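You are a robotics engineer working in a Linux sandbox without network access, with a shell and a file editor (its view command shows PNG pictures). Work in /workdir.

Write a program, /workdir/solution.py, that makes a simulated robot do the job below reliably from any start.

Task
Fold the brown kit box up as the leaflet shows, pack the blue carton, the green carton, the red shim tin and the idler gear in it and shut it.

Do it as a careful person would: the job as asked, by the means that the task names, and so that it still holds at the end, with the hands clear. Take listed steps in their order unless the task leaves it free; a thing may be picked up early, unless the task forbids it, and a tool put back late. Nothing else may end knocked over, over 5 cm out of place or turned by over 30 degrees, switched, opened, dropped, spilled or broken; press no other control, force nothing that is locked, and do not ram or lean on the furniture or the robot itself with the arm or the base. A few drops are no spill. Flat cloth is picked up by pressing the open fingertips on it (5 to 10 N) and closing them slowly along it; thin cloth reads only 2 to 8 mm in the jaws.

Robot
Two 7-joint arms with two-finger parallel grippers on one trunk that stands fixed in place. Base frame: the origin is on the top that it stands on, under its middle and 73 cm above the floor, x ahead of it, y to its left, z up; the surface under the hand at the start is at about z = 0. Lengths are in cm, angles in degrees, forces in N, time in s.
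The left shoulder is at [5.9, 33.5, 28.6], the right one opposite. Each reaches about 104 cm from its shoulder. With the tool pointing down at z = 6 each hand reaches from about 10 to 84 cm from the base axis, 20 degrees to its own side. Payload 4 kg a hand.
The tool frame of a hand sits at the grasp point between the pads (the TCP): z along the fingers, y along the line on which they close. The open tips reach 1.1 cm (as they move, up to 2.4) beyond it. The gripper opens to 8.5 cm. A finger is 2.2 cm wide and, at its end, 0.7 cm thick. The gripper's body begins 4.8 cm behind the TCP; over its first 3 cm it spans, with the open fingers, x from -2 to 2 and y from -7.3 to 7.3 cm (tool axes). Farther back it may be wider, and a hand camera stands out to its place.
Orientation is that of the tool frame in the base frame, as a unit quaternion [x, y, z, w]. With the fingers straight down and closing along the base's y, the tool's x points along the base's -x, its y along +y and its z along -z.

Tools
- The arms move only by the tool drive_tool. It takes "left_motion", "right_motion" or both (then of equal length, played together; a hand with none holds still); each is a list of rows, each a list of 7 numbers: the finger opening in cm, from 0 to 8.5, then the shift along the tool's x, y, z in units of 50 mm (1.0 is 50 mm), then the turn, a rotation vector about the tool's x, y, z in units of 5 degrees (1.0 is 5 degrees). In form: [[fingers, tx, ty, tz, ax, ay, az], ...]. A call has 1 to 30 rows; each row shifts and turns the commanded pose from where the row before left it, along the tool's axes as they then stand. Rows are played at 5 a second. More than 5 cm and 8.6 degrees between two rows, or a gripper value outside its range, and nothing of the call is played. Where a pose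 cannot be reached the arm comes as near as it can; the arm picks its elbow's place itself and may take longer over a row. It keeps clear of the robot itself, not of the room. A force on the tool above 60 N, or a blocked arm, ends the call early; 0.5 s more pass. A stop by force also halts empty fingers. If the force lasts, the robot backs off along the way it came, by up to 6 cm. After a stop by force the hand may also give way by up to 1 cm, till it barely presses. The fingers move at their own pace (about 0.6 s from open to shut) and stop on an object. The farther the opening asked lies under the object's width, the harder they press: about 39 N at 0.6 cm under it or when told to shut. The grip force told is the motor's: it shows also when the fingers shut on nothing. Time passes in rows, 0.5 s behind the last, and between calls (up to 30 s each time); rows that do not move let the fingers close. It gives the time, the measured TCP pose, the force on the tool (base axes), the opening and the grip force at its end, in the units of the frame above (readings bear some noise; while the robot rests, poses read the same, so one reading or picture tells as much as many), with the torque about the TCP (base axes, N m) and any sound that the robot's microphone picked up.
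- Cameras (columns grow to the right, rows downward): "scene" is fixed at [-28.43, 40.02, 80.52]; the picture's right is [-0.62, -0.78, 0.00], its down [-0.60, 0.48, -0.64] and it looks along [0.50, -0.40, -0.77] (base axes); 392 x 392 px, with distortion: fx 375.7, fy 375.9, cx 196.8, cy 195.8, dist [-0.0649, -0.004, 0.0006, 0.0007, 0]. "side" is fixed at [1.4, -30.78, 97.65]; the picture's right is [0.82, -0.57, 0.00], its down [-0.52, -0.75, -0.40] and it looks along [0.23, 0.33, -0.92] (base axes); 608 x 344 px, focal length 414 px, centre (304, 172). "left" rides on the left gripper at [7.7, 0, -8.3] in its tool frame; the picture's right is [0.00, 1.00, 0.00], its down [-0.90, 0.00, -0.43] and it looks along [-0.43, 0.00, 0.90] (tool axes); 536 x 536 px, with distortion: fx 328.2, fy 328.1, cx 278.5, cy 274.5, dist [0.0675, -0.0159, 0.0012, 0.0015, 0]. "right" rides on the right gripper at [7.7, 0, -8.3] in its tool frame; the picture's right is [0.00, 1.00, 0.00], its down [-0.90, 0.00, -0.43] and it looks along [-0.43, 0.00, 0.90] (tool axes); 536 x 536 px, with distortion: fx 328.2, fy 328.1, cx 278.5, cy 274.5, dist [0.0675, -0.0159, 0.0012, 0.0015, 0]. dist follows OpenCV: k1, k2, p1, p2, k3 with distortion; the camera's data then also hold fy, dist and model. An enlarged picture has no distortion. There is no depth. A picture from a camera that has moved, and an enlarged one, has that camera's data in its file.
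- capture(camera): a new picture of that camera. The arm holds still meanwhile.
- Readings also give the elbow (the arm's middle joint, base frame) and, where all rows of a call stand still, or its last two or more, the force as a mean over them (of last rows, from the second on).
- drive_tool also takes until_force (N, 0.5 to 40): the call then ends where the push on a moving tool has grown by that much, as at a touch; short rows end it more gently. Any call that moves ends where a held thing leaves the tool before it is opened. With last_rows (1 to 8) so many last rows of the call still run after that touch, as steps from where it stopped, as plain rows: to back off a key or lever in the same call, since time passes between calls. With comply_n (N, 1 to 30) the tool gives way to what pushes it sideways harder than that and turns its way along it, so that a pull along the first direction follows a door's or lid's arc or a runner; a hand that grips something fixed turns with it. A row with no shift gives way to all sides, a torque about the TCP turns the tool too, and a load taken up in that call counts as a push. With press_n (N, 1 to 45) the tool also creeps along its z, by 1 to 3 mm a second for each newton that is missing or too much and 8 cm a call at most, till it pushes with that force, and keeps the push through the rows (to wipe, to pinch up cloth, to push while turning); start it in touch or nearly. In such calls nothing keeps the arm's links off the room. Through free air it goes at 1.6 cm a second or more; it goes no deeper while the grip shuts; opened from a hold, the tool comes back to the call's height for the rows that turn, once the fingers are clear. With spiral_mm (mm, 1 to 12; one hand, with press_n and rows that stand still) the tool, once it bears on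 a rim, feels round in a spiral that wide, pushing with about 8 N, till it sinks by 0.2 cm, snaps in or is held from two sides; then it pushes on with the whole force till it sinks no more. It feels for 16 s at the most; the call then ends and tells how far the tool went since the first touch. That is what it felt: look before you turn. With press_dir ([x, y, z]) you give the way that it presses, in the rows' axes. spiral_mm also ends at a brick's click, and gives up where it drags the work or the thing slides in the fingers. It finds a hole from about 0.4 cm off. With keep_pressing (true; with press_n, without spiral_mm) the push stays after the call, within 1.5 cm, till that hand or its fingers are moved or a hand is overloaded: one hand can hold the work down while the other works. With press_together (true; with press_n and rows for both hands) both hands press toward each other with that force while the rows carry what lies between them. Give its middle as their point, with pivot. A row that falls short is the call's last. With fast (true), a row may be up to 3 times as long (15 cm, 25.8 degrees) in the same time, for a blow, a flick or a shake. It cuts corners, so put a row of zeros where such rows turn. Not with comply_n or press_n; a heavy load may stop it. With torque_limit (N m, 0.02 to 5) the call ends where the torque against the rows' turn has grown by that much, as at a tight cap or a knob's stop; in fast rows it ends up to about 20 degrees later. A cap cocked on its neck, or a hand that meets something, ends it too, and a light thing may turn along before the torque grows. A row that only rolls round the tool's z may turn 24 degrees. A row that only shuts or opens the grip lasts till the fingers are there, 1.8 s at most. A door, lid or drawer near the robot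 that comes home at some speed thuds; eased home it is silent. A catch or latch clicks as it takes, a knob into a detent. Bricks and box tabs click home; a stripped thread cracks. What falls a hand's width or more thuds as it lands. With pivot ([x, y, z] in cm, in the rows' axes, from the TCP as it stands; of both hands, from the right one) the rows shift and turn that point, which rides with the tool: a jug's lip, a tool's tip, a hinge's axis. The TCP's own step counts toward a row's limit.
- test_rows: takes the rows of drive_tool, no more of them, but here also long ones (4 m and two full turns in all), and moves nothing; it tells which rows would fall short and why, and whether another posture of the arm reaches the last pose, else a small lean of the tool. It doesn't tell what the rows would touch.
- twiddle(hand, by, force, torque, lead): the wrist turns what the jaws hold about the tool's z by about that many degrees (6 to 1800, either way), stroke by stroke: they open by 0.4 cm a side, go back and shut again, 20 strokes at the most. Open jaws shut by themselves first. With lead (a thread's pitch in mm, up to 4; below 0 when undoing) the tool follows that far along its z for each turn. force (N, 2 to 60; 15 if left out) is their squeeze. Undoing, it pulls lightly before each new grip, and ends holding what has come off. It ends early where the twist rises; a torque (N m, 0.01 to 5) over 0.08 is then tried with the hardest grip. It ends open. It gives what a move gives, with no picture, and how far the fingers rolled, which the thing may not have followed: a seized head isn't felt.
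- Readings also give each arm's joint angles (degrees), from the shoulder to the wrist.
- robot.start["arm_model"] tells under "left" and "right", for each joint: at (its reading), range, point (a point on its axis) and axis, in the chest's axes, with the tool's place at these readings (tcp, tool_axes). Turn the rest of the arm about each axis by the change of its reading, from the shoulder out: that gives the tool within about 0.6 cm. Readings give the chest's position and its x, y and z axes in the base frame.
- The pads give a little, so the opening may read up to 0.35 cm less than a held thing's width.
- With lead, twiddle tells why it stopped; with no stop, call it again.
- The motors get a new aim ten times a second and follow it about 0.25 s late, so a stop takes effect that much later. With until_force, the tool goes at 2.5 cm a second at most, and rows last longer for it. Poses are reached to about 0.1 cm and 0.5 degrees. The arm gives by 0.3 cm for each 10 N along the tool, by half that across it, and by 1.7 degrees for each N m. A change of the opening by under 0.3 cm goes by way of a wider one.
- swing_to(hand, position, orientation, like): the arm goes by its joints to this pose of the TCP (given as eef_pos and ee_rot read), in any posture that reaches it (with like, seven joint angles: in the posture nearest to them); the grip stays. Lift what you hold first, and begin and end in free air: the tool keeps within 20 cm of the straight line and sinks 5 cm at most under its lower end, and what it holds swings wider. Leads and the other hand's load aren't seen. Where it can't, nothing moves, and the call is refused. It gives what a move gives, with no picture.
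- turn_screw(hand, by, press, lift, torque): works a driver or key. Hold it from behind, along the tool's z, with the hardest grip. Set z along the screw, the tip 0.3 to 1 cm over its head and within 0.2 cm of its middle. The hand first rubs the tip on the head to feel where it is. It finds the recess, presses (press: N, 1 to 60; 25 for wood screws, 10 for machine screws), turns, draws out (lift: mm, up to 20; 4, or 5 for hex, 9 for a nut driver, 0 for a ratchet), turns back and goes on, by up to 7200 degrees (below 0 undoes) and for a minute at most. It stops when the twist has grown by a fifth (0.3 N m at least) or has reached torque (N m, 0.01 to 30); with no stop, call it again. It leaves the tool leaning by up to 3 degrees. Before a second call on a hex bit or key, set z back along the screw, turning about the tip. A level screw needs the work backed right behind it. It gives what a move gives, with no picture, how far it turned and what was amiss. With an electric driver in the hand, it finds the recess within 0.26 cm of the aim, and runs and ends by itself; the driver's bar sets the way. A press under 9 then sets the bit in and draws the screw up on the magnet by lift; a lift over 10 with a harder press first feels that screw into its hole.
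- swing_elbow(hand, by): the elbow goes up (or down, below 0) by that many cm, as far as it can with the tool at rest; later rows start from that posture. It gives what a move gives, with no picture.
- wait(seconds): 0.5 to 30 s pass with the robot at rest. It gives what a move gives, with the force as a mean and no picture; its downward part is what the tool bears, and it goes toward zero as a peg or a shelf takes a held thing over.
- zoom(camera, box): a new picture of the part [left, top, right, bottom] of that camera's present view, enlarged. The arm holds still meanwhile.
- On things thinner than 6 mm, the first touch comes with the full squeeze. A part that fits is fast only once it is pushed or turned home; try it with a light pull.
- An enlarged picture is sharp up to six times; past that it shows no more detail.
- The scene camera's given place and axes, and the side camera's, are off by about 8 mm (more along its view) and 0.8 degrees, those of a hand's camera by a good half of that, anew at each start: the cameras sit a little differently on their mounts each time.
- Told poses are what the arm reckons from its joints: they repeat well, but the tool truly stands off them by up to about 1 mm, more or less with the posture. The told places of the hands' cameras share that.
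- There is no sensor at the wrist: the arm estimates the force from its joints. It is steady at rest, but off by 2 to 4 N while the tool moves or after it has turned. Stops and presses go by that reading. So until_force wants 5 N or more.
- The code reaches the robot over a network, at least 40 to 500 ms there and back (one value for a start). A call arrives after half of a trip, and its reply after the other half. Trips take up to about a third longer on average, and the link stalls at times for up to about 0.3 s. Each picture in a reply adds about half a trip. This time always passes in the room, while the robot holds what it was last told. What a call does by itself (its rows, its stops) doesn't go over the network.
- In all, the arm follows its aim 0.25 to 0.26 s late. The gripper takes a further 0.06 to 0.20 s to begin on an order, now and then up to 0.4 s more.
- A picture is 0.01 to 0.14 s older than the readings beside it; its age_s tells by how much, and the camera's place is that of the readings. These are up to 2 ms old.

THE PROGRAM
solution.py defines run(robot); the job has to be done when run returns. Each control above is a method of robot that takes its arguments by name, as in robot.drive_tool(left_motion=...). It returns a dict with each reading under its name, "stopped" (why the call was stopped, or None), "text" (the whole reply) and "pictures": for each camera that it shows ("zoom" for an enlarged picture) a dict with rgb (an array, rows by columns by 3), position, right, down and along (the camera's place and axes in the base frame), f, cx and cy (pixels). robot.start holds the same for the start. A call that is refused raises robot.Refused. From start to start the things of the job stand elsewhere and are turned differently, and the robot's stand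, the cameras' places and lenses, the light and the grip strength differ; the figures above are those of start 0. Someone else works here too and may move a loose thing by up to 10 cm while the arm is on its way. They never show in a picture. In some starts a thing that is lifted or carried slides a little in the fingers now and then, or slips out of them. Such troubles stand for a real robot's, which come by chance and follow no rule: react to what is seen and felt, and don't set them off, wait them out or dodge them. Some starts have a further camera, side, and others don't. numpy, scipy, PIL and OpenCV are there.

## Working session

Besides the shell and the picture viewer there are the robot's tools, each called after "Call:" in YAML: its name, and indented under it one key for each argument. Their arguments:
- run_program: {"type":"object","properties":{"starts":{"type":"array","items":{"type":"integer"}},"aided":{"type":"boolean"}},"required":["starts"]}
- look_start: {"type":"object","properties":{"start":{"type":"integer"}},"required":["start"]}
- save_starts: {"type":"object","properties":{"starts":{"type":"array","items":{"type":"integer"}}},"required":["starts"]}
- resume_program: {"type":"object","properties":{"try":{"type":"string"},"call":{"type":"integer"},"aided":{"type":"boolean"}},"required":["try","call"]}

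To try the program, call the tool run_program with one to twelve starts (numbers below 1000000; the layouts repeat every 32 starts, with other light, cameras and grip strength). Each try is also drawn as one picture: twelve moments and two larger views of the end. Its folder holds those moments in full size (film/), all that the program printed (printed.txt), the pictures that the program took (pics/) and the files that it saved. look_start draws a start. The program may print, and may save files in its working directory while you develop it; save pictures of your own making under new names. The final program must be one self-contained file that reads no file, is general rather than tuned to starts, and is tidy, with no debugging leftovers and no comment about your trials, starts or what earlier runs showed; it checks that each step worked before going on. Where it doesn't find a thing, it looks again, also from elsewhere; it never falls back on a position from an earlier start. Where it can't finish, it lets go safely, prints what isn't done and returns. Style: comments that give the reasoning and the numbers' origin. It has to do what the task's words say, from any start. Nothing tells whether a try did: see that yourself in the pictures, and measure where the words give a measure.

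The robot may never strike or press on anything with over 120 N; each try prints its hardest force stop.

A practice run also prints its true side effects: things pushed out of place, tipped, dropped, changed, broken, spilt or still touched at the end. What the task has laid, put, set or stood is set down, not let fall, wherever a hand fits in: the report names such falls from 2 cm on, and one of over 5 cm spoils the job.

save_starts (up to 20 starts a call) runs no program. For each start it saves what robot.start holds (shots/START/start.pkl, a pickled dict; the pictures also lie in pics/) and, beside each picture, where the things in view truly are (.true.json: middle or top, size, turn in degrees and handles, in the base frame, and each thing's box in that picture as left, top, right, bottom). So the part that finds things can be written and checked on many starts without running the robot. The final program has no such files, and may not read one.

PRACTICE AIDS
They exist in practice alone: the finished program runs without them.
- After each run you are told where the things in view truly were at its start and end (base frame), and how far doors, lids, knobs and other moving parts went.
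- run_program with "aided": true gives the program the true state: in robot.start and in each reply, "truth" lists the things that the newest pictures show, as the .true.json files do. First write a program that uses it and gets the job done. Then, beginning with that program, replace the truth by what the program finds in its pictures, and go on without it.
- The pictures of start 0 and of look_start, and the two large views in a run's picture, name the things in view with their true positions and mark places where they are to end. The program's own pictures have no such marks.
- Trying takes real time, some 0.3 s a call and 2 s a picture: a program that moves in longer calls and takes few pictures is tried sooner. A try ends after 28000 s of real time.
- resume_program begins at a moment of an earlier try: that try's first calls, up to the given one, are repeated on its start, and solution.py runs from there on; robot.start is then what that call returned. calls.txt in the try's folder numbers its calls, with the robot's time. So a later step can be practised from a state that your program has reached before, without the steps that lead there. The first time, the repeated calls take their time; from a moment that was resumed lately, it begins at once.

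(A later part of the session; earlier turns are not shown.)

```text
truly, at the start (base frame, cm): brown kit box middle [15.1, -2.5, 0.2], turned -106.0 degrees; blue carton middle [5.7, 23.5, 1.0], turned -67.0 degrees; brown kit box inside top [15.2, -2.5, 0.3], turned -106.0 degrees; green carton middle [17.5, 19.4, 0.9], turned 111.0 degrees; red shim tin middle [20.4, -21.4, 0.9], turned 103.0 degrees; idler gear middle [30.2, -24.5, 0.9], turned -14.0 degrees; leaflet middle [53.7, -2.6, 13.3], turned -88.0 degrees; brown kit box left lid wing middle [35.1, 2.4, 0.2], turned to 0.0 degrees (shut 90.0, open 0.0); brown kit box left back ear middle [26.9, 5.9, 0.2], turned to 0.0 degrees (shut 90.0, open 0.0); brown kit box left side middle [18.2, 8.4, 0.2], turned to 0.0 degrees (shut 90.0, open 0.0); brown kit box lid middle [32.0, -7.4, 0.2], turned to -0.0 degrees (shut 90.0, open 0.0); brown kit box lid flap middle [39.8, -9.6, 0.2], turned to 0.0 degrees (shut 90.0, open 0.0); brown kit box right lid wing middle [29.4, -17.4, 0.2], turned to 0.0 degrees (shut 90.0, open 0.0); brown kit box back wall middle [23.8, -5.0, 0.2], turned to -0.0 degrees (shut 90.0, open 0.0); brown kit box left front ear middle [9.3, 11.0, 0.2], turned to -0.0 degrees (shut 90.0, open 0.0); brown kit box right back ear middle [20.6, -15.8, 0.2], turned to 0.0 degrees (shut 90.0, open 0.0)
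truly, at the end (base frame, cm): brown kit box middle [31.2, -1.3, 0.2], turned 110.0 degrees; blue carton middle [34.7, -3.8, 1.3], turned 20.0 degrees; brown kit box inside top [31.1, -1.4, 0.3], turned 110.0 degrees; green carton middle [28.9, -5.9, 1.2], turned 110.0 degrees; red shim tin middle [26.8, 1.1, 1.2], turned 101.0 degrees; idler gear middle [32.2, 3.3, 1.2], turned -3.0 degrees; brown kit box left lid wing middle [33.7, -9.5, 2.7], turned to 94.5 degrees (shut 90.0, open 0.0); brown kit box left side middle [34.4, -9.9, 2.3], turned to 89.2 degrees (shut 90.0, open 0.0); brown kit box right front ear middle [35.2, 7.0, 2.3], turned to 89.5 degrees (shut 90.0, open 0.0); brown kit box wall top middle [37.4, 1.0, 4.5], turned to 84.4 degrees (shut 90.0, open 0.0); brown kit box left front ear middle [39.6, -5.1, 2.3], turned to 89.5 degrees (shut 90.0, open 0.0); brown kit box front wall middle [37.7, 1.1, 2.3], turned to 89.3 degrees (shut 90.0, open 0.0); brown kit box inner wall middle [37.1, 0.8, 2.4], turned to 94.6 degrees (shut 90.0, open 0.0); brown kit box lid flap middle [36.6, 0.7, 2.5], turned to 85.7 degrees (shut 90.0, open 0.0); brown kit box right lid wing middle [27.8, 6.6, 2.7], turned to 95.1 degrees (shut 90.0, open 0.0); brown kit box right side middle [28.1, 7.3, 2.3], turned to 89.2 degrees (shut 90.0, open 0.0)
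truly, parts that move: brown kit box left lid wing turns from 90 (shut) to 0 (open) degrees: 0 at the start, -0.1 to 172 on the way, 94.5 at the end; brown kit box left back ear turns from 90 (shut) to 0 (open) degrees: 0 at the start, -70.1 to 162.7 on the way, 89.4 at the end; brown kit box left side turns from 90 (shut) to 0 (open) degrees: 0 at the start, -0.1 to 158.2 on the way, 89.2 at the end; brown kit box lid turns from 90 (shut) to 0 (open) degrees: -0 at the start, -0.4 to 93.8 on the way, 93.8 at the end; brown kit box lid flap turns from 90 (shut) to 0 (open) degrees: 0 at the start, -2.9 to 94.3 on the way, 85.7 at the end; brown kit box right lid wing turns from 90 (shut) to 0 (open) degrees: 0 at the start, -0.1 to 172 on the way, 95.1 at the end; brown kit box back wall turns from 90 (shut) to 0 (open) degrees: -0 at the start, -0.5 to 90.6 on the way, 87.1 at the end; brown kit box left front ear turns from 90 (shut) to 0 (open) degrees: -0 at the start, -70.1 to 159.7 on the way, 89.5 at the end
The box is folded, packed and shut.

start 129: the program ran to its end; ended at 596 s after 316 calls; force stops 0; side effects: none; picture: runs/084_start129/film.png
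truly, at the start (base frame, cm): brown kit box middle [23.2, 0.3, 0.2], turned 83.0 degrees; blue carton middle [32.2, -21.8, 1.0], turned -76.0 degrees; brown kit box inside top [23.1, 0.3, 0.3], turned 83.0 degrees; green carton middle [21.0, -35.4, 0.9], turned 38.0 degrees; red shim tin middle [32.6, 23.2, 0.9], turned -24.0 degrees; idler gear middle [24.2, 24.5, 0.9], turned -17.0 degrees; brown kit box right front ear middle [33.8, 10.3, 0.2], turned to -0.0 degrees (shut 90.0, open 0.0); brown kit box left front ear middle [31.1, -12.1, 0.2], turned to -0.0 degrees (shut 90.0, open 0.0); brown kit box inner wall middle [37.1, -1.5, 0.2], turned to 0.0 degrees (shut 90.0, open 0.0); brown kit box wall top middle [34.7, -1.2, 0.2], turned to -0.0 degrees (shut 90.0, open 0.0); brown kit box right side middle [24.6, 11.5, 0.2], turned to 0.0 degrees (shut 90.0, open 0.0); brown kit box front wall middle [32.2, -0.9, 0.2], turned to -0.0 degrees (shut 90.0, open 0.0); brown kit box left side middle [21.8, -11.0, 0.2], turned to 0.0 degrees (shut 90.0, open 0.0); brown kit box right back ear middle [15.7, 12.6, 0.2], turned to 0.0 degrees (shut 90.0, open 0.0); brown kit box back wall middle [14.2, 1.4, 0.2], turned to -0.0 degrees (shut 90.0, open 0.0)
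truly, at the end (base frame, cm): brown kit box middle [30.9, -1.1, 0.2], turned 109.0 degrees; blue carton middle [34.3, -3.9, 1.3], turned -70.0 degrees; brown kit box inside top [30.7, -1.2, 0.3], turned 109.0 degrees; green carton middle [28.8, -6.0, 1.2], turned 20.0 degrees; red shim tin middle [32.1, 3.1, 1.2], turned 18.0 degrees; idler gear middle [26.8, 1.3, 1.2], turned 12.0 degrees; brown kit box left lid wing middle [33.3, -9.3, 2.8], turned to 94.5 degrees (shut 90.0, open 0.0); brown kit box right front ear middle [35.0, 7.2, 2.3], turned to 89.5 degrees (shut 90.0, open 0.0); brown kit box left side middle [33.9, -9.8, 2.3], turned to 89.5 degrees (shut 90.0, open 0.0); brown kit box wall top middle [37.1, 1.1, 4.5], turned to 86.6 degrees (shut 90.0, open 0.0); brown kit box left front ear middle [39.2, -5.0, 2.3], turned to 89.5 degrees (shut 90.0, open 0.0); brown kit box lid flap middle [36.3, 0.8, 2.7], turned to 86.3 degrees (shut 90.0, open 0.0); brown kit box right lid wing middle [27.6, 6.8, 2.8], turned to 94.8 degrees (shut 90.0, open 0.0); brown kit box front wall middle [37.4, 1.2, 2.3], turned to 89.3 degrees (shut 90.0, open 0.0); brown kit box inner wall middle [36.8, 0.9, 2.4], turned to 92.4 degrees (shut 90.0, open 0.0); brown kit box right side middle [27.9, 7.6, 2.3], turned to 89.5 degrees (shut 90.0, open 0.0)
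truly, parts that move: brown kit box right front ear turns from 90 (shut) to 0 (open) degrees: -0 at the start, -70.6 to 159.1 on the way, 89.5 at the end; brown kit box left front ear turns from 90 (shut) to 0 (open) degrees: -0 at the start, -67.3 to 160.8 on the way, 89.5 at the end; brown kit box inner wall turns from 90 (shut) to 0 (open) degrees: 0 at the start, 0 to 108.8 on the way, 92.4 at the end; brown kit box wall top turns from 90 (shut) to 0 (open) degrees: -0 at the start, -0 to 97.5 on the way, 86.6 at the end; brown kit box right side turns from 90 (shut) to 0 (open) degrees: 0 at the start, 0 to 158.3 on the way, 89.5 at the end; brown kit box front wall turns from 90 (shut) to 0 (open) degrees: -0 at the start, -0 to 90.7 on the way, 89.3 at the end; brown kit box left side turns from 90 (shut) to 0 (open) degrees: 0 at the start, 0 to 157.4 on the way, 89.5 at the end; brown kit box right back ear turns from 90 (shut) to 0 (open) degrees: 0 at the start, -70.5 to 162.6 on the way, 89.3 at the end
Trouble while trying to pack the parts: the red shim tin slipped out
The box is folded, packed and shut.

start 130: the program ran to its end; ended at 572 s after 291 calls; force stops 0; side effects: none; picture: runs/084_start130/film.png
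truly, at the start (base frame, cm): brown kit box middle [22.3, 0.8, 0.2], turned 56.0 degrees; blue carton middle [3.8, -17.4, 1.0], turned -28.0 degrees; brown kit box inside top [22.2, 0.9, 0.3], turned 56.0 degrees; green carton middle [30.6, -24.2, 0.9], turned -129.0 degrees; red shim tin middle [26.6, 31.8, 0.9], turned 59.0 degrees; idler gear middle [32.9, 23.0, 0.9], turned 106.0 degrees; brown kit box inner wall middle [33.9, -7.1, 0.2], turned to 0.0 degrees (shut 90.0, open 0.0); brown kit box wall top middle [31.9, -5.7, 0.2], turned to -0.0 degrees (shut 90.0, open 0.0); brown kit box front wall middle [29.8, -4.3, 0.2], turned to -0.0 degrees (shut 90.0, open 0.0); brown kit box right front ear middle [36.4, 4.9, 0.2], turned to -0.0 degrees (shut 90.0, open 0.0); brown kit box right side middle [28.7, 10.1, 0.2], turned to 0.0 degrees (shut 90.0, open 0.0); brown kit box left front ear middle [23.6, -13.8, 0.2], turned to -0.0 degrees (shut 90.0, open 0.0); brown kit box right back ear middle [21.2, 15.2, 0.2], turned to 0.0 degrees (shut 90.0, open 0.0); brown kit box left side middle [16.0, -8.6, 0.2], turned to 0.0 degrees (shut 90.0, open 0.0); brown kit box right lid wing middle [13.3, 19.4, 0.2], turned to 0.0 degrees (shut 90.0, open 0.0); brown kit box back wall middle [14.8, 5.9, 0.2], turned to -0.0 degrees (shut 90.0, open 0.0)
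truly, at the end (base frame, cm): brown kit box middle [31.8, -0.8, 0.2], turned 110.0 degrees; blue carton middle [30.0, -5.5, 1.3], turned -159.0 degrees; brown kit box inside top [31.6, -0.9, 0.3], turned 110.0 degrees; green carton middle [35.2, -3.3, 1.2], turned -159.0 degrees; brown kit box left lid wing middle [34.4, -9.0, 2.7], turned to 95.0 degrees (shut 90.0, open 0.0); brown kit box right front ear middle [35.7, 7.5, 2.3], turned to 89.5 degrees (shut 90.0, open 0.0); brown kit box left side middle [35.0, -9.4, 2.3], turned to 89.2 degrees (shut 90.0, open 0.0); brown kit box wall top middle [38.0, 1.5, 4.5], turned to 87.1 degrees (shut 90.0, open 0.0); brown kit box left front ear middle [40.2, -4.6, 2.3], turned to 89.5 degrees (shut 90.0, open 0.0); brown kit box front wall middle [38.3, 1.6, 2.3], turned to 89.3 degrees (shut 90.0, open 0.0); brown kit box lid flap middle [37.2, 1.2, 2.5], turned to 85.8 degrees (shut 90.0, open 0.0); brown kit box inner wall middle [37.6, 1.3, 2.4], turned to 91.9 degrees (shut 90.0, open 0.0); brown kit box right lid wing middle [28.4, 7.0, 2.7], turned to 94.8 degrees (shut 90.0, open 0.0); brown kit box right side middle [28.6, 7.8, 2.3], turned to 89.2 degrees (shut 90.0, open 0.0); brown kit box left back ear middle [28.0, -9.5, 2.3], turned to 89.4 degrees (shut 90.0, open 0.0); brown kit box lid middle [31.1, -1.1, 4.4], turned to 93.7 degrees (shut 90.0, open 0.0)
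truly, parts that move: brown kit box inner wall turns from 90 (shut) to 0 (open) degrees: 0 at the start, 0 to 107.9 on the way, 91.9 at the end; brown kit box wall top turns from 90 (shut) to 0 (open) degrees: -0 at the start, -0.1 to 97.4 on the way, 87.1 at the end; brown kit box front wall turns from 90 (shut) to 0 (open) degrees: -0 at the start, -0.1 to 90.7 on the way, 89.3 at the end; brown kit box right front ear turns from 90 (shut) to 0 (open) degrees: -0 at the start, -67.7 to 160.6 on the way, 89.5 at the end; brown kit box right side turns from 90 (shut) to 0 (open) degrees: 0 at the start, -0.1 to 157.5 on the way, 89.2 at the end; brown kit box left front ear turns from 90 (shut) to 0 (open) degrees: -0 at the start, -70.3 to 159.9 on the way, 89.5 at the end; brown kit box right back ear turns from 90 (shut) to 0 (open) degrees: 0 at the start, -67.7 to 161.3 on the way, 89.4 at the end; brown kit box left side turns from 90 (shut) to 0 (open) degrees: 0 at the start, 0 to 158.2 on the way, 89.2 at the end
The box is folded, packed and shut.

start 131: the program ran to its end; ended at 716 s after 370 calls; force stops 0; side effects: none; picture: runs/084_start131/film.png
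truly, at the start (base frame, cm): brown kit box middle [16.4, 1.2, 0.2], turned -88.0 degrees; blue carton middle [17.6, 28.1, 1.0], turned -168.0 degrees; brown kit box inside top [16.6, 1.2, 0.3], turned -88.0 degrees; green carton middle [32.4, 18.8, 0.9], turned -95.0 degrees; red shim tin middle [17.3, -27.6, 0.9], turned -1.0 degrees; idler gear middle [23.3, -14.8, 0.9], turned -122.0 degrees; leaflet middle [53.4, 1.8, 13.3], turned -88.0 degrees; brown kit box left lid wing middle [33.9, 12.3, 0.2], turned to 0.0 degrees (shut 90.0, open 0.0); brown kit box lid flap middle [42.1, 2.3, 0.2], turned to -0.0 degrees (shut 90.0, open 0.0); brown kit box lid middle [34.0, 2.0, 0.2], turned to 0.0 degrees (shut 90.0, open 0.0); brown kit box left back ear middle [24.9, 12.9, 0.2], turned to 0.0 degrees (shut 90.0, open 0.0); brown kit box back wall middle [25.5, 1.6, 0.2], turned to 0.0 degrees (shut 90.0, open 0.0); brown kit box right lid wing middle [34.7, -8.3, 0.2], turned to 0.0 degrees (shut 90.0, open 0.0); brown kit box left side middle [15.9, 12.5, 0.2], turned to 0.0 degrees (shut 90.0, open 0.0); brown kit box right back ear middle [25.9, -9.7, 0.2], turned to 0.0 degrees (shut 90.0, open 0.0); brown kit box left front ear middle [6.7, 12.1, 0.2], turned to -0.0 degrees (shut 90.0, open 0.0)
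truly, at the end (base frame, cm): brown kit box middle [31.3, -1.1, 0.2], turned 110.0 degrees; blue carton middle [29.5, -5.8, 1.3], turned -160.0 degrees; brown kit box inside top [31.1, -1.1, 0.3], turned 110.0 degrees; green carton middle [35.1, -3.9, 1.2], turned -69.0 degrees; red shim tin middle [27.0, 1.2, 1.2], turned 9.0 degrees; idler gear middle [32.2, 3.2, 1.2], turned -136.0 degrees; brown kit box left lid wing middle [33.9, -9.3, 2.8], turned to 95.2 degrees (shut 90.0, open 0.0); brown kit box right front ear middle [35.2, 7.3, 2.3], turned to 89.5 degrees (shut 90.0, open 0.0); brown kit box left side middle [34.5, -9.7, 2.3], turned to 89.3 degrees (shut 90.0, open 0.0); brown kit box wall top middle [37.5, 1.2, 4.5], turned to 83.4 degrees (shut 90.0, open 0.0); brown kit box left front ear middle [39.7, -4.8, 2.3], turned to 89.5 degrees (shut 90.0, open 0.0); brown kit box lid flap middle [36.7, 0.9, 2.7], turned to 86.4 degrees (shut 90.0, open 0.0); brown kit box front wall middle [37.8, 1.3, 2.3], turned to 89.3 degrees (shut 90.0, open 0.0); brown kit box inner wall middle [37.1, 1.1, 2.4], turned to 95.6 degrees (shut 90.0, open 0.0); leaflet middle [53.7, 1.9, 13.3], turned -88.0 degrees; brown kit box right lid wing middle [27.9, 6.8, 2.8], turned to 94.6 degrees (shut 90.0, open 0.0)
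truly, parts that move: brown kit box left lid wing turns from 90 (shut) to 0 (open) degrees: 0 at the start, -0.2 to 172 on the way, 95.2 at the end; brown kit box lid flap turns from 90 (shut) to 0 (open) degrees: -0 at the start, -1.6 to 102.9 on the way, 86.4 at the end; brown kit box lid turns from 90 (shut) to 0 (open) degrees: 0 at the start, -0.4 to 93 on the way, 93 at the end; brown kit box left back ear turns from 90 (shut) to 0 (open) degrees: 0 at the start, -68.9 to 162.8 on the way, 89.3 at the end; brown kit box back wall turns from 90 (shut) to 0 (open) degrees: 0 at the start, -0.6 to 90.6 on the way, 87.1 at the end; brown kit box right lid wing turns from 90 (shut) to 0 (open) degrees: 0 at the start, -0.1 to 171.5 on the way, 94.6 at the end; brown kit box left side turns from 90 (shut) to 0 (open) degrees: 0 at the start, 0 to 157.8 on the way, 89.3 at the end; brown kit box right back ear turns from 90 (shut) to 0 (open) degrees: 0 at the start, -69.8 to 160.7 on the way, 89.3 at the end
The box is folded, packed and shut.

start 132: the program ran to its end; ended at 512 s after 264 calls; force stops 0; side effects: none; picture: runs/084_start132/film.png
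truly, at the start (base frame, cm): brown kit box middle [17.2, 3.5, 0.2], turned 54.0 degrees; blue carton middle [8.2, -19.6, 1.0], turned 155.0 degrees; brown kit box inside top [17.0, 3.6, 0.3], turned 54.0 degrees; green carton middle [21.2, -26.9, 0.9], turned 117.0 degrees; red shim tin middle [16.2, 24.9, 0.9], turned -127.0 degrees; idler gear middle [32.0, 32.4, 0.9], turned -112.0 degrees; brown kit box inner wall middle [28.6, -4.7, 0.2], turned to 0.0 degrees (shut 90.0, open 0.0); brown kit box wall top middle [26.6, -3.2, 0.2], turned to -0.0 degrees (shut 90.0, open 0.0); brown kit box right front ear middle [31.3, 7.3, 0.2], turned to -0.0 degrees (shut 90.0, open 0.0); brown kit box front wall middle [24.6, -1.8, 0.2], turned to -0.0 degrees (shut 90.0, open 0.0); brown kit box right side middle [23.8, 12.7, 0.2], turned to 0.0 degrees (shut 90.0, open 0.0); brown kit box left front ear middle [18.2, -11.1, 0.2], turned to -0.0 degrees (shut 90.0, open 0.0); brown kit box right back ear middle [16.4, 17.9, 0.2], turned to 0.0 degrees (shut 90.0, open 0.0); brown kit box left side middle [10.6, -5.7, 0.2], turned to 0.0 degrees (shut 90.0, open 0.0)
truly, at the end (base frame, cm): brown kit box middle [31.0, -1.1, 0.2], turned 108.0 degrees; blue carton middle [29.0, -5.8, 1.3], turned -162.0 degrees; brown kit box inside top [30.8, -1.2, 0.3], turned 108.0 degrees; green carton middle [26.7, 1.3, 1.2], turned 109.0 degrees; red shim tin middle [34.6, -3.8, 1.2], turned -105.0 degrees; idler gear middle [32.5, 3.3, 1.2], turned -94.0 degrees; brown kit box right front ear middle [35.2, 7.1, 2.3], turned to 89.5 degrees (shut 90.0, open 0.0); brown kit box left lid wing middle [33.3, -9.4, 2.7], turned to 95.2 degrees (shut 90.0, open 0.0); brown kit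 box left side middle [33.9, -9.8, 2.3], turned to 89.2 degrees (shut 90.0, open 0.0); brown kit box wall top middle [37.2, 1.0, 4.5], turned to 78.5 degrees (shut 90.0, open 0.0); brown kit box left front ear middle [39.3, -5.2, 2.3], turned to 89.5 degrees (shut 90.0, open 0.0); brown kit box right lid wing middle [27.8, 6.9, 2.7], turned to 94.7 degrees (shut 90.0, open 0.0); brown kit box right side middle [28.1, 7.6, 2.3], turned to 89.2 degrees (shut 90.0, open 0.0); brown kit box front wall middle [37.6, 1.1, 2.3], turned to 89.4 degrees (shut 90.0, open 0.0); brown kit box inner wall middle [36.9, 0.9, 2.5], turned to 100.3 degrees (shut 90.0, open 0.0); brown kit box lid flap middle [36.5, 0.7, 2.5], turned to 85.8 degrees (shut 90.0, open 0.0)
truly, parts that move: brown kit box inner wall turns from 90 (shut) to 0 (open) degrees: 0 at the start, 0 to 109.7 on the way, 100.3 at the end; brown kit box wall top turns from 90 (shut) to 0 (open) degrees: -0 at the start, -0 to 86.9 on the way, 78.5 at the end; brown kit box right front ear turns from 90 (shut) to 0 (open) degrees: -0 at the start, -72 to 159.8 on the way, 89.5 at the end; brown kit box front wall turns from 90 (shut) to 0 (open) degrees: -0 at the start, -0 to 90.6 on the way, 89.4 at the end; brown kit box right side turns from 90 (shut) to 0 (open) degrees: 0 at the start, -0.1 to 158.8 on the way, 89.2 at the end; brown kit box left front ear turns from 90 (shut) to 0 (open) degrees: -0 at the start, -68.6 to 161.4 on the way, 89.5 at the end; brown kit box right back ear turns from 90 (shut) to 0 (open) degrees: 0 at the start, -71.9 to 162.9 on the way, 89.5 at the end; brown kit box left side turns from 90 (shut) to 0 (open) degrees: 0 at the start, 0 to 157.7 on the way, 89.2 at the end
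The box is folded, packed and shut.

start 133: the program ran to its end; ended at 547 s after 295 calls; force stops 0; side effects: none; picture: runs/084_start133/film.png
truly, at the start (base frame, cm): brown kit box middle [21.7, 2.9, 0.2], turned 85.0 degrees; blue carton middle [26.4, -20.5, 1.0], turned -8.0 degrees; brown kit box inside top [21.5, 2.9, 0.3], turned 85.0 degrees; green carton middle [20.2, -34.4, 0.9], turned 173.0 degrees; red shim tin middle [29.9, 25.8, 0.9], turned 73.0 degrees; idler gear middle [18.6, 24.3, 0.9], turned -168.0 degrees; brown kit box right front ear middle [31.9, 13.4, 0.2], turned to -0.0 degrees (shut 90.0, open 0.0); brown kit box left front ear middle [30.0, -9.1, 0.2], turned to -0.0 degrees (shut 90.0, open 0.0); brown kit box inner wall middle [35.7, 1.8, 0.2], turned to 0.0 degrees (shut 90.0, open 0.0); brown kit box wall top middle [33.2, 2.0, 0.2], turned to -0.0 degrees (shut 90.0, open 0.0); brown kit box front wall middle [30.7, 2.2, 0.2], turned to -0.0 degrees (shut 90.0, open 0.0); brown kit box right side middle [22.6, 14.2, 0.2], turned to 0.0 degrees (shut 90.0, open 0.0); brown kit box left side middle [20.8, -8.4, 0.2], turned to 0.0 degrees (shut 90.0, open 0.0); brown kit box right back ear middle [13.6, 14.9, 0.2], turned to 0.0 degrees (shut 90.0, open 0.0); brown kit box back wall middle [12.6, 3.7, 0.2], turned to -0.0 degrees (shut 90.0, open 0.0)
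truly, at the end (base frame, cm): brown kit box middle [30.8, -1.2, 0.2], turned 110.0 degrees; blue carton middle [31.8, 3.3, 1.3], turned 20.0 degrees; brown kit box inside top [30.6, -1.3, 0.3], turned 110.0 degrees; green carton middle [29.0, -5.7, 1.2], turned -160.0 degrees; red shim tin middle [34.2, -3.7, 1.2], turned 102.0 degrees; idler gear middle [26.5, 1.4, 1.2], turned -138.0 degrees; brown kit box left lid wing middle [33.3, -9.4, 2.7], turned to 93.9 degrees (shut 90.0, open 0.0); brown kit box right front ear middle [34.7, 7.2, 2.3], turned to 89.5 degrees (shut 90.0, open 0.0); brown kit box left side middle [34.0, -9.8, 2.3], turned to 89.3 degrees (shut 90.0, open 0.0); brown kit box wall top middle [37.0, 1.1, 4.5], turned to 86.3 degrees (shut 90.0, open 0.0); brown kit box left front ear middle [39.2, -4.9, 2.3], turned to 89.5 degrees (shut 90.0, open 0.0); brown kit box front wall middle [37.3, 1.2, 2.3], turned to 89.3 degrees (shut 90.0, open 0.0); brown kit box inner wall middle [36.6, 1.0, 2.4], turned to 92.8 degrees (shut 90.0, open 0.0); brown kit box lid flap middle [36.2, 0.8, 2.5], turned to 85.5 degrees (shut 90.0, open 0.0); brown kit box right lid wing middle [27.3, 6.7, 2.7], turned to 94.5 degrees (shut 90.0, open 0.0); brown kit box right side middle [27.6, 7.4, 2.3], turned to 89.6 degrees (shut 90.0, open 0.0)
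truly, parts that move: brown kit box right front ear turns from 90 (shut) to 0 (open) degrees: -0 at the start, -68.3 to 161.9 on the way, 89.5 at the end; brown kit box left front ear turns from 90 (shut) to 0 (open) degrees: -0 at the start, -68.8 to 158.9 on the way, 89.5 at the end; brown kit box inner wall turns from 90 (shut) to 0 (open) degrees: 0 at the start, 0 to 109 on the way, 92.8 at the end; brown kit box wall top turns from 90 (shut) to 0 (open) degrees: -0 at the start, -0 to 97.3 on the way, 86.3 at the end; brown kit box front wall turns from 90 (shut) to 0 (open) degrees: -0 at the start, -0.1 to 90.7 on the way, 89.3 at the end; brown kit box right side turns from 90 (shut) to 0 (open) degrees: 0 at the start, 0 to 157.7 on the way, 89.6 at the end; brown kit box left side turns from 90 (shut) to 0 (open) degrees: 0 at the start, -0.1 to 157.8 on the way, 89.3 at the end; brown kit box right back ear turns from 90 (shut) to 0 (open) degrees: 0 at the start, -68.3 to 164.5 on the way, 89.3 at the end
The box is folded, packed and shut.

start 134: the program ran to its end; ended at 548 s after 295 calls; force stops 0; side effects: none; picture: runs/084_start134/film.png
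truly, at the start (base frame, cm): brown kit box middle [21.3, 6.9, 0.2], turned 117.0 degrees; blue carton middle [26.3, -24.2, 1.0], turned -150.0 degrees; brown kit box inside top [21.1, 6.8, 0.3], turned 117.0 degrees; green carton middle [16.2, -19.1, 0.9], turned -9.0 degrees; red shim tin middle [19.0, 40.1, 0.9], turned 144.0 degrees; idler gear middle [16.2, 24.0, 0.9], turned 72.0 degrees; brown kit box left front ear middle [34.7, 1.1, 0.2], turned to -0.0 degrees (shut 90.0, open 0.0); brown kit box left side middle [26.4, -3.2, 0.2], turned to 0.0 degrees (shut 90.0, open 0.0); brown kit box inner wall middle [33.7, 13.3, 0.2], turned to 0.0 degrees (shut 90.0, open 0.0); brown kit box wall top middle [31.5, 12.2, 0.2], turned to -0.0 degrees (shut 90.0, open 0.0); brown kit box front wall middle [29.3, 11.0, 0.2], turned to -0.0 degrees (shut 90.0, open 0.0); brown kit box left back ear middle [18.4, -7.3, 0.2], turned to 0.0 degrees (shut 90.0, open 0.0); brown kit box right front ear middle [24.3, 21.2, 0.2], turned to -0.0 degrees (shut 90.0, open 0.0); brown kit box back wall middle [13.2, 2.7, 0.2], turned to -0.0 degrees (shut 90.0, open 0.0); brown kit box left lid wing middle [10.1, -10.5, 0.2], turned to 0.0 degrees (shut 90.0, open 0.0); brown kit box right side middle [16.1, 16.9, 0.2], turned to 0.0 degrees (shut 90.0, open 0.0)
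truly, at the end (base frame, cm): brown kit box middle [30.8, -1.1, 0.2], turned 110.0 degrees; blue carton middle [31.7, 3.0, 1.3], turned -160.0 degrees; brown kit box inside top [30.6, -1.1, 0.3], turned 110.0 degrees; green carton middle [34.6, -3.8, 1.2], turned 20.0 degrees; red shim tin middle [26.7, 1.2, 1.2], turned 154.0 degrees; idler gear middle [29.5, -5.6, 1.2], turned 112.0 degrees; brown kit box left lid wing middle [33.3, -9.3, 2.7], turned to 94.6 degrees (shut 90.0, open 0.0); brown kit box right front ear middle [34.8, 7.3, 2.3], turned to 89.5 degrees (shut 90.0, open 0.0); brown kit box left side middle [33.9, -9.7, 2.3], turned to 89.3 degrees (shut 90.0, open 0.0); brown kit box wall top middle [37.0, 1.2, 4.5], turned to 83.8 degrees (shut 90.0, open 0.0); brown kit box left front ear middle [39.2, -4.9, 2.3], turned to 89.5 degrees (shut 90.0, open 0.0); brown kit box front wall middle [37.3, 1.3, 2.3], turned to 89.3 degrees (shut 90.0, open 0.0); brown kit box inner wall middle [36.6, 1.1, 2.4], turned to 95.2 degrees (shut 90.0, open 0.0); brown kit box lid flap middle [36.2, 0.9, 2.5], turned to 85.7 degrees (shut 90.0, open 0.0); brown kit box right lid wing middle [27.4, 6.8, 2.7], turned to 93.9 degrees (shut 90.0, open 0.0); brown kit box right side middle [27.6, 7.5, 2.3], turned to 89.3 degrees (shut 90.0, open 0.0)
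truly, parts that move: brown kit box left front ear turns from 90 (shut) to 0 (open) degrees: -0 at the start, -67 to 160.6 on the way, 89.5 at the end; brown kit box left side turns from 90 (shut) to 0 (open) degrees: 0 at the start, -0.2 to 157.2 on the way, 89.3 at the end; brown kit box inner wall turns from 90 (shut) to 0 (open) degrees: 0 at the start, 0 to 112.6 on the way, 95.2 at the end; brown kit box wall top turns from 90 (shut) to 0 (open) degrees: -0 at the start, -0 to 97.8 on the way, 83.8 at the end; brown kit box front wall turns from 90 (shut) to 0 (open) degrees: -0 at the start, -0.2 to 90.7 on the way, 89.3 at the end; brown kit box left back ear turns from 90 (shut) to 0 (open) degrees: 0 at the start, -66.9 to 165.4 on the way, 89.5 at the end; brown kit box right front ear turns from 90 (shut) to 0 (open) degrees: -0 at the start, -71.8 to 159.7 on the way, 89.5 at the end; brown kit box back wall turns from 90 (shut) to 0 (open) degrees: -0 at the start, -0.4 to 90.6 on the way, 87.1 at the end
Trouble while trying to pack the parts: the blue carton has moved
The box is folded, packed and shut.

start 135: the program ran to its end; ended at 586 s after 268 calls; force stops 0; side effects: none; picture: runs/084_start135/film.png
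truly, at the start (base frame, cm): brown kit box middle [19.3, -0.8, 0.2], turned 87.0 degrees; blue carton middle [35.2, -20.0, 1.0], turned 27.0 degrees; brown kit box inside top [19.1, -0.8, 0.3], turned 87.0 degrees; green carton middle [23.6, -30.5, 0.9], turned -146.0 degrees; red shim tin middle [29.3, 23.2, 0.9], turned 43.0 degrees; idler gear middle [19.9, 20.2, 0.9], turned 143.0 degrees; brown kit box left front ear middle [28.0, -12.5, 0.2], turned to -0.0 degrees (shut 90.0, open 0.0); brown kit box right front ear middle [29.1, 10.1, 0.2], turned to -0.0 degrees (shut 90.0, open 0.0); brown kit box inner wall middle [33.3, -1.4, 0.2], turned to 0.0 degrees (shut 90.0, open 0.0); brown kit box wall top middle [30.8, -1.3, 0.2], turned to -0.0 degrees (shut 90.0, open 0.0); brown kit box front wall middle [28.3, -1.2, 0.2], turned to -0.0 degrees (shut 90.0, open 0.0); brown kit box left side middle [18.8, -12.1, 0.2], turned to 0.0 degrees (shut 90.0, open 0.0); brown kit box right side middle [19.8, 10.5, 0.2], turned to 0.0 degrees (shut 90.0, open 0.0)
truly, at the end (base frame, cm): brown kit box middle [31.1, -1.3, 0.2], turned 110.0 degrees; blue carton middle [32.2, 3.0, 1.3], turned 19.0 degrees; brown kit box inside top [30.9, -1.4, 0.3], turned 110.0 degrees; green carton middle [29.2, -5.8, 1.2], turned -70.0 degrees; red shim tin middle [34.6, -3.7, 1.2], turned 73.0 degrees; idler gear middle [26.9, 1.3, 1.2], turned -178.0 degrees; brown kit box left lid wing middle [33.5, -9.6, 2.7], turned to 94.3 degrees (shut 90.0, open 0.0); brown kit box right front ear middle [35.1, 7.0, 2.3], turned to 89.5 degrees (shut 90.0, open 0.0); brown kit box left side middle [34.2, -10.0, 2.3], turned to 89.3 degrees (shut 90.0, open 0.0); brown kit box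 wall top middle [37.3, 0.9, 4.5], turned to 79.8 degrees (shut 90.0, open 0.0); brown kit box left front ear middle [39.5, -5.2, 2.3], turned to 89.5 degrees (shut 90.0, open 0.0); brown kit box front wall middle [37.6, 1.0, 2.3], turned to 89.4 degrees (shut 90.0, open 0.0); brown kit box inner wall middle [36.9, 0.8, 2.5], turned to 99.1 degrees (shut 90.0, open 0.0); brown kit box right lid wing middle [27.7, 6.5, 2.7], turned to 96.0 degrees (shut 90.0, open 0.0); brown kit box right side middle [28.0, 7.3, 2.3], turned to 89.3 degrees (shut 90.0, open 0.0); brown kit box lid flap middle [36.5, 0.6, 2.4], turned to 85.4 degrees (shut 90.0, open 0.0)
truly, parts that move: brown kit box left front ear turns from 90 (shut) to 0 (open) degrees: -0 at the start, -69.8 to 159.2 on the way, 89.5 at the end; brown kit box right front ear turns from 90 (shut) to 0 (open) degrees: -0 at the start, -68.6 to 162.3 on the way, 89.5 at the end; brown kit box inner wall turns from 90 (shut) to 0 (open) degrees: 0 at the start, 0 to 111.9 on the way, 99.1 at the end; brown kit box wall top turns from 90 (shut) to 0 (open) degrees: -0 at the start, -0 to 94.4 on the way, 79.8 at the end; brown kit box front wall turns from 90 (shut) to 0 (open) degrees: -0 at the start, -0 to 90.6 on the way, 89.4 at the end; brown kit box left side turns from 90 (shut) to 0 (open) degrees: 0 at the start, 0 to 158.1 on the way, 89.3 at the end; brown kit box right side turns from 90 (shut) to 0 (open) degrees: 0 at the start, 0 to 157.7 on the way, 89.3 at the end; brown kit box right back ear turns from 90 (shut) to 0 (open) degrees: 0 at the start, -68.6 to 163.2 on the way, 89.5 at the end
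The box is folded, packed and shut.

start 136: the program ran to its end; ended at 542 s after 276 calls; force stops 0; side effects: none; picture: runs/084_start136/film.png
truly, at the start (base frame, cm): brown kit box middle [21.9, 2.2, 0.2], turned 111.0 degrees; blue carton middle [18.3, -19.4, 1.0], turned -120.0 degrees; brown kit box inside top [21.8, 2.1, 0.3], turned 111.0 degrees; green carton middle [27.8, -21.5, 0.9], turned 135.0 degrees; red shim tin middle [16.4, 31.6, 0.9], turned -37.0 degrees; idler gear middle [13.5, 21.3, 0.9], turned -60.0 degrees; brown kit box left front ear middle [34.7, -5.0, 0.2], turned to -0.0 degrees (shut 90.0, open 0.0); brown kit box right front ear middle [26.5, 16.1, 0.2], turned to -0.0 degrees (shut 90.0, open 0.0); brown kit box left side middle [26.0, -8.4, 0.2], turned to 0.0 degrees (shut 90.0, open 0.0); brown kit box inner wall middle [35.0, 7.2, 0.2], turned to 0.0 degrees (shut 90.0, open 0.0); brown kit box wall top middle [32.7, 6.4, 0.2], turned to -0.0 degrees (shut 90.0, open 0.0); brown kit box front wall middle [30.4, 5.5, 0.2], turned to -0.0 degrees (shut 90.0, open 0.0); brown kit box left back ear middle [17.6, -11.6, 0.2], turned to 0.0 degrees (shut 90.0, open 0.0); brown kit box back wall middle [13.4, -1.1, 0.2], turned to -0.0 degrees (shut 90.0, open 0.0); brown kit box right side middle [17.8, 12.7, 0.2], turned to 0.0 degrees (shut 90.0, open 0.0); brown kit box left lid wing middle [9.0, -13.9, 0.2], turned to 0.0 degrees (shut 90.0, open 0.0)
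truly, at the end (base frame, cm): brown kit box middle [31.1, -1.1, 0.2], turned 110.0 degrees; blue carton middle [34.8, -3.9, 1.3], turned 20.0 degrees; brown kit box inside top [30.9, -1.2, 0.3], turned 110.0 degrees; green carton middle [32.1, 3.3, 1.2], turned 110.0 degrees; red shim tin middle [29.2, -5.7, 1.2], turned -16.0 degrees; idler gear middle [27.2, 1.4, 1.2], turned -20.0 degrees; brown kit box left lid wing middle [33.6, -9.3, 2.8], turned to 94.9 degrees (shut 90.0, open 0.0); brown kit box right front ear middle [35.1, 7.2, 2.3], turned to 89.5 degrees (shut 90.0, open 0.0); brown kit box left side middle [34.2, -9.7, 2.3], turned to 89.2 degrees (shut 90.0, open 0.0); brown kit box wall top middle [37.3, 1.1, 4.5], turned to 84.6 degrees (shut 90.0, open 0.0); brown kit box left front ear middle [39.5, -5.0, 2.3], turned to 89.5 degrees (shut 90.0, open 0.0); brown kit box front wall middle [37.6, 1.2, 2.3], turned to 89.3 degrees (shut 90.0, open 0.0); brown kit box lid flap middle [36.5, 0.8, 2.6], turned to 85.9 degrees (shut 90.0, open 0.0); brown kit box inner wall middle [36.9, 1.0, 2.4], turned to 94.4 degrees (shut 90.0, open 0.0); brown kit box right lid wing middle [27.8, 6.8, 2.8], turned to 94.2 degrees (shut 90.0, open 0.0); brown kit box right side middle [28.0, 7.5, 2.3], turned to 89.2 degrees (shut 90.0, open 0.0)
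truly, parts that move: brown kit box left front ear turns from 90 (shut) to 0 (open) degrees: -0 at the start, -69.7 to 160.4 on the way, 89.5 at the end; brown kit box right front ear turns from 90 (shut) to 0 (open) degrees: -0 at the start, -68.5 to 158 on the way, 89.5 at the end; brown kit box left side turns from 90 (shut) to 0 (open) degrees: 0 at the start, -0.1 to 158.1 on the way, 89.2 at the end; brown kit box inner wall turns from 90 (shut) to 0 (open) degrees: 0 at the start, 0 to 108.3 on the way, 94.4 at the end; brown kit box wall top turns from 90 (shut) to 0 (open) degrees: -0 at the start, -0.2 to 97.8 on the way, 84.6 at the end; brown kit box front wall turns from 90 (shut) to 0 (open) degrees: -0 at the start, -0.1 to 90.7 on the way, 89.3 at the end; brown kit box left back ear turns from 90 (shut) to 0 (open) degrees: 0 at the start, -69.7 to 164.5 on the way, 89.3 at the end; brown kit box back wall turns from 90 (shut) to 0 (open) degrees: -0 at the start, -0.6 to 90.6 on the way, 87.1 at the end
The box is folded, packed and shut.
```

```bash
cd /workdir && ls runs/084_start130 runs/084_start130/film && ls runs/084_start130/pics/*.png | tail -16 && cat runs/084_start130/printed.txt
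```

```text
runs/084_start130:
calls.txt
film
film.png
pics
printed.txt
solution.py

runs/084_start130/film:
00_0s.png
01_32s.png
02_56s.png
03_81s.png
04_106s.png
05_143s.png
06_199s.png
07_248s.png
08_310s.png
09_390s.png
10_483s.png
11_572s.png
runs/084_start130/pics/258_right.png
runs/084_start130/pics/261_left.png
runs/084_start130/pics/262_right.png
runs/084_start130/pics/270_left.png
runs/084_start130/pics/280_left.png
runs/084_start130/pics/283_left.png
runs/084_start130/pics/284_right.png
runs/084_start130/pics/293_left.png
runs/084_start130/pics/294_right.png
runs/084_start130/pics/298_left.png
runs/084_start130/pics/301_left.png
runs/084_start130/pics/302_right.png
runs/084_start130/pics/319_left.png
runs/084_start130/pics/320_right.png
runs/084_start130/pics/333_left.png
runs/084_start130/pics/334_right.png
The box is folded, packed and shut.
```

View /workdir/runs/084_start130/film.png

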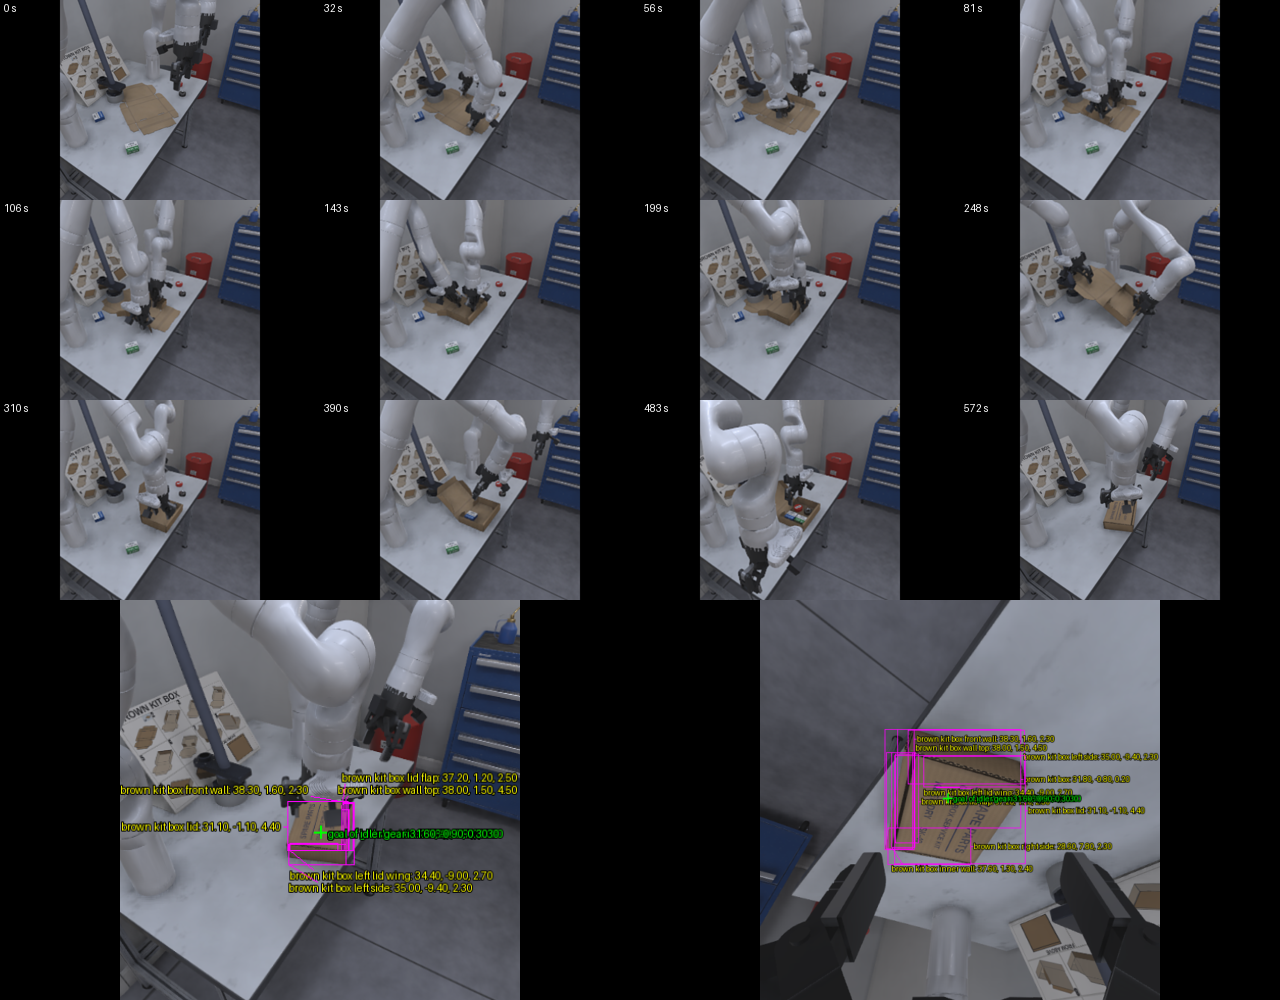

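```bash
cd /workdir && python3 - <<'EOF'
from PIL import Image
ims=[Image.open(f'runs/084_start130/pics/{n}.png').convert('RGB') for n in ('298_left','333_left','334_right')]
W=sum(i.width for i in ims); o=Image.new('RGB',(W,ims[0].height)); x=0
for i in ims: o.paste(i,(x,0)); x+=i.width
o.save('v/chk130.png')
EOF
grep -n -i -E "thud|left the tool" runs/084_start129/calls.txt | head; tail -5 runs/084_start129/calls.txt | cut -c1-200
```

```text
312 591.2 s drive_tool
313 593.2 s swing_to
314 593.4 s capture
315 593.6 s capture
316 595.6 s drive_tool
```

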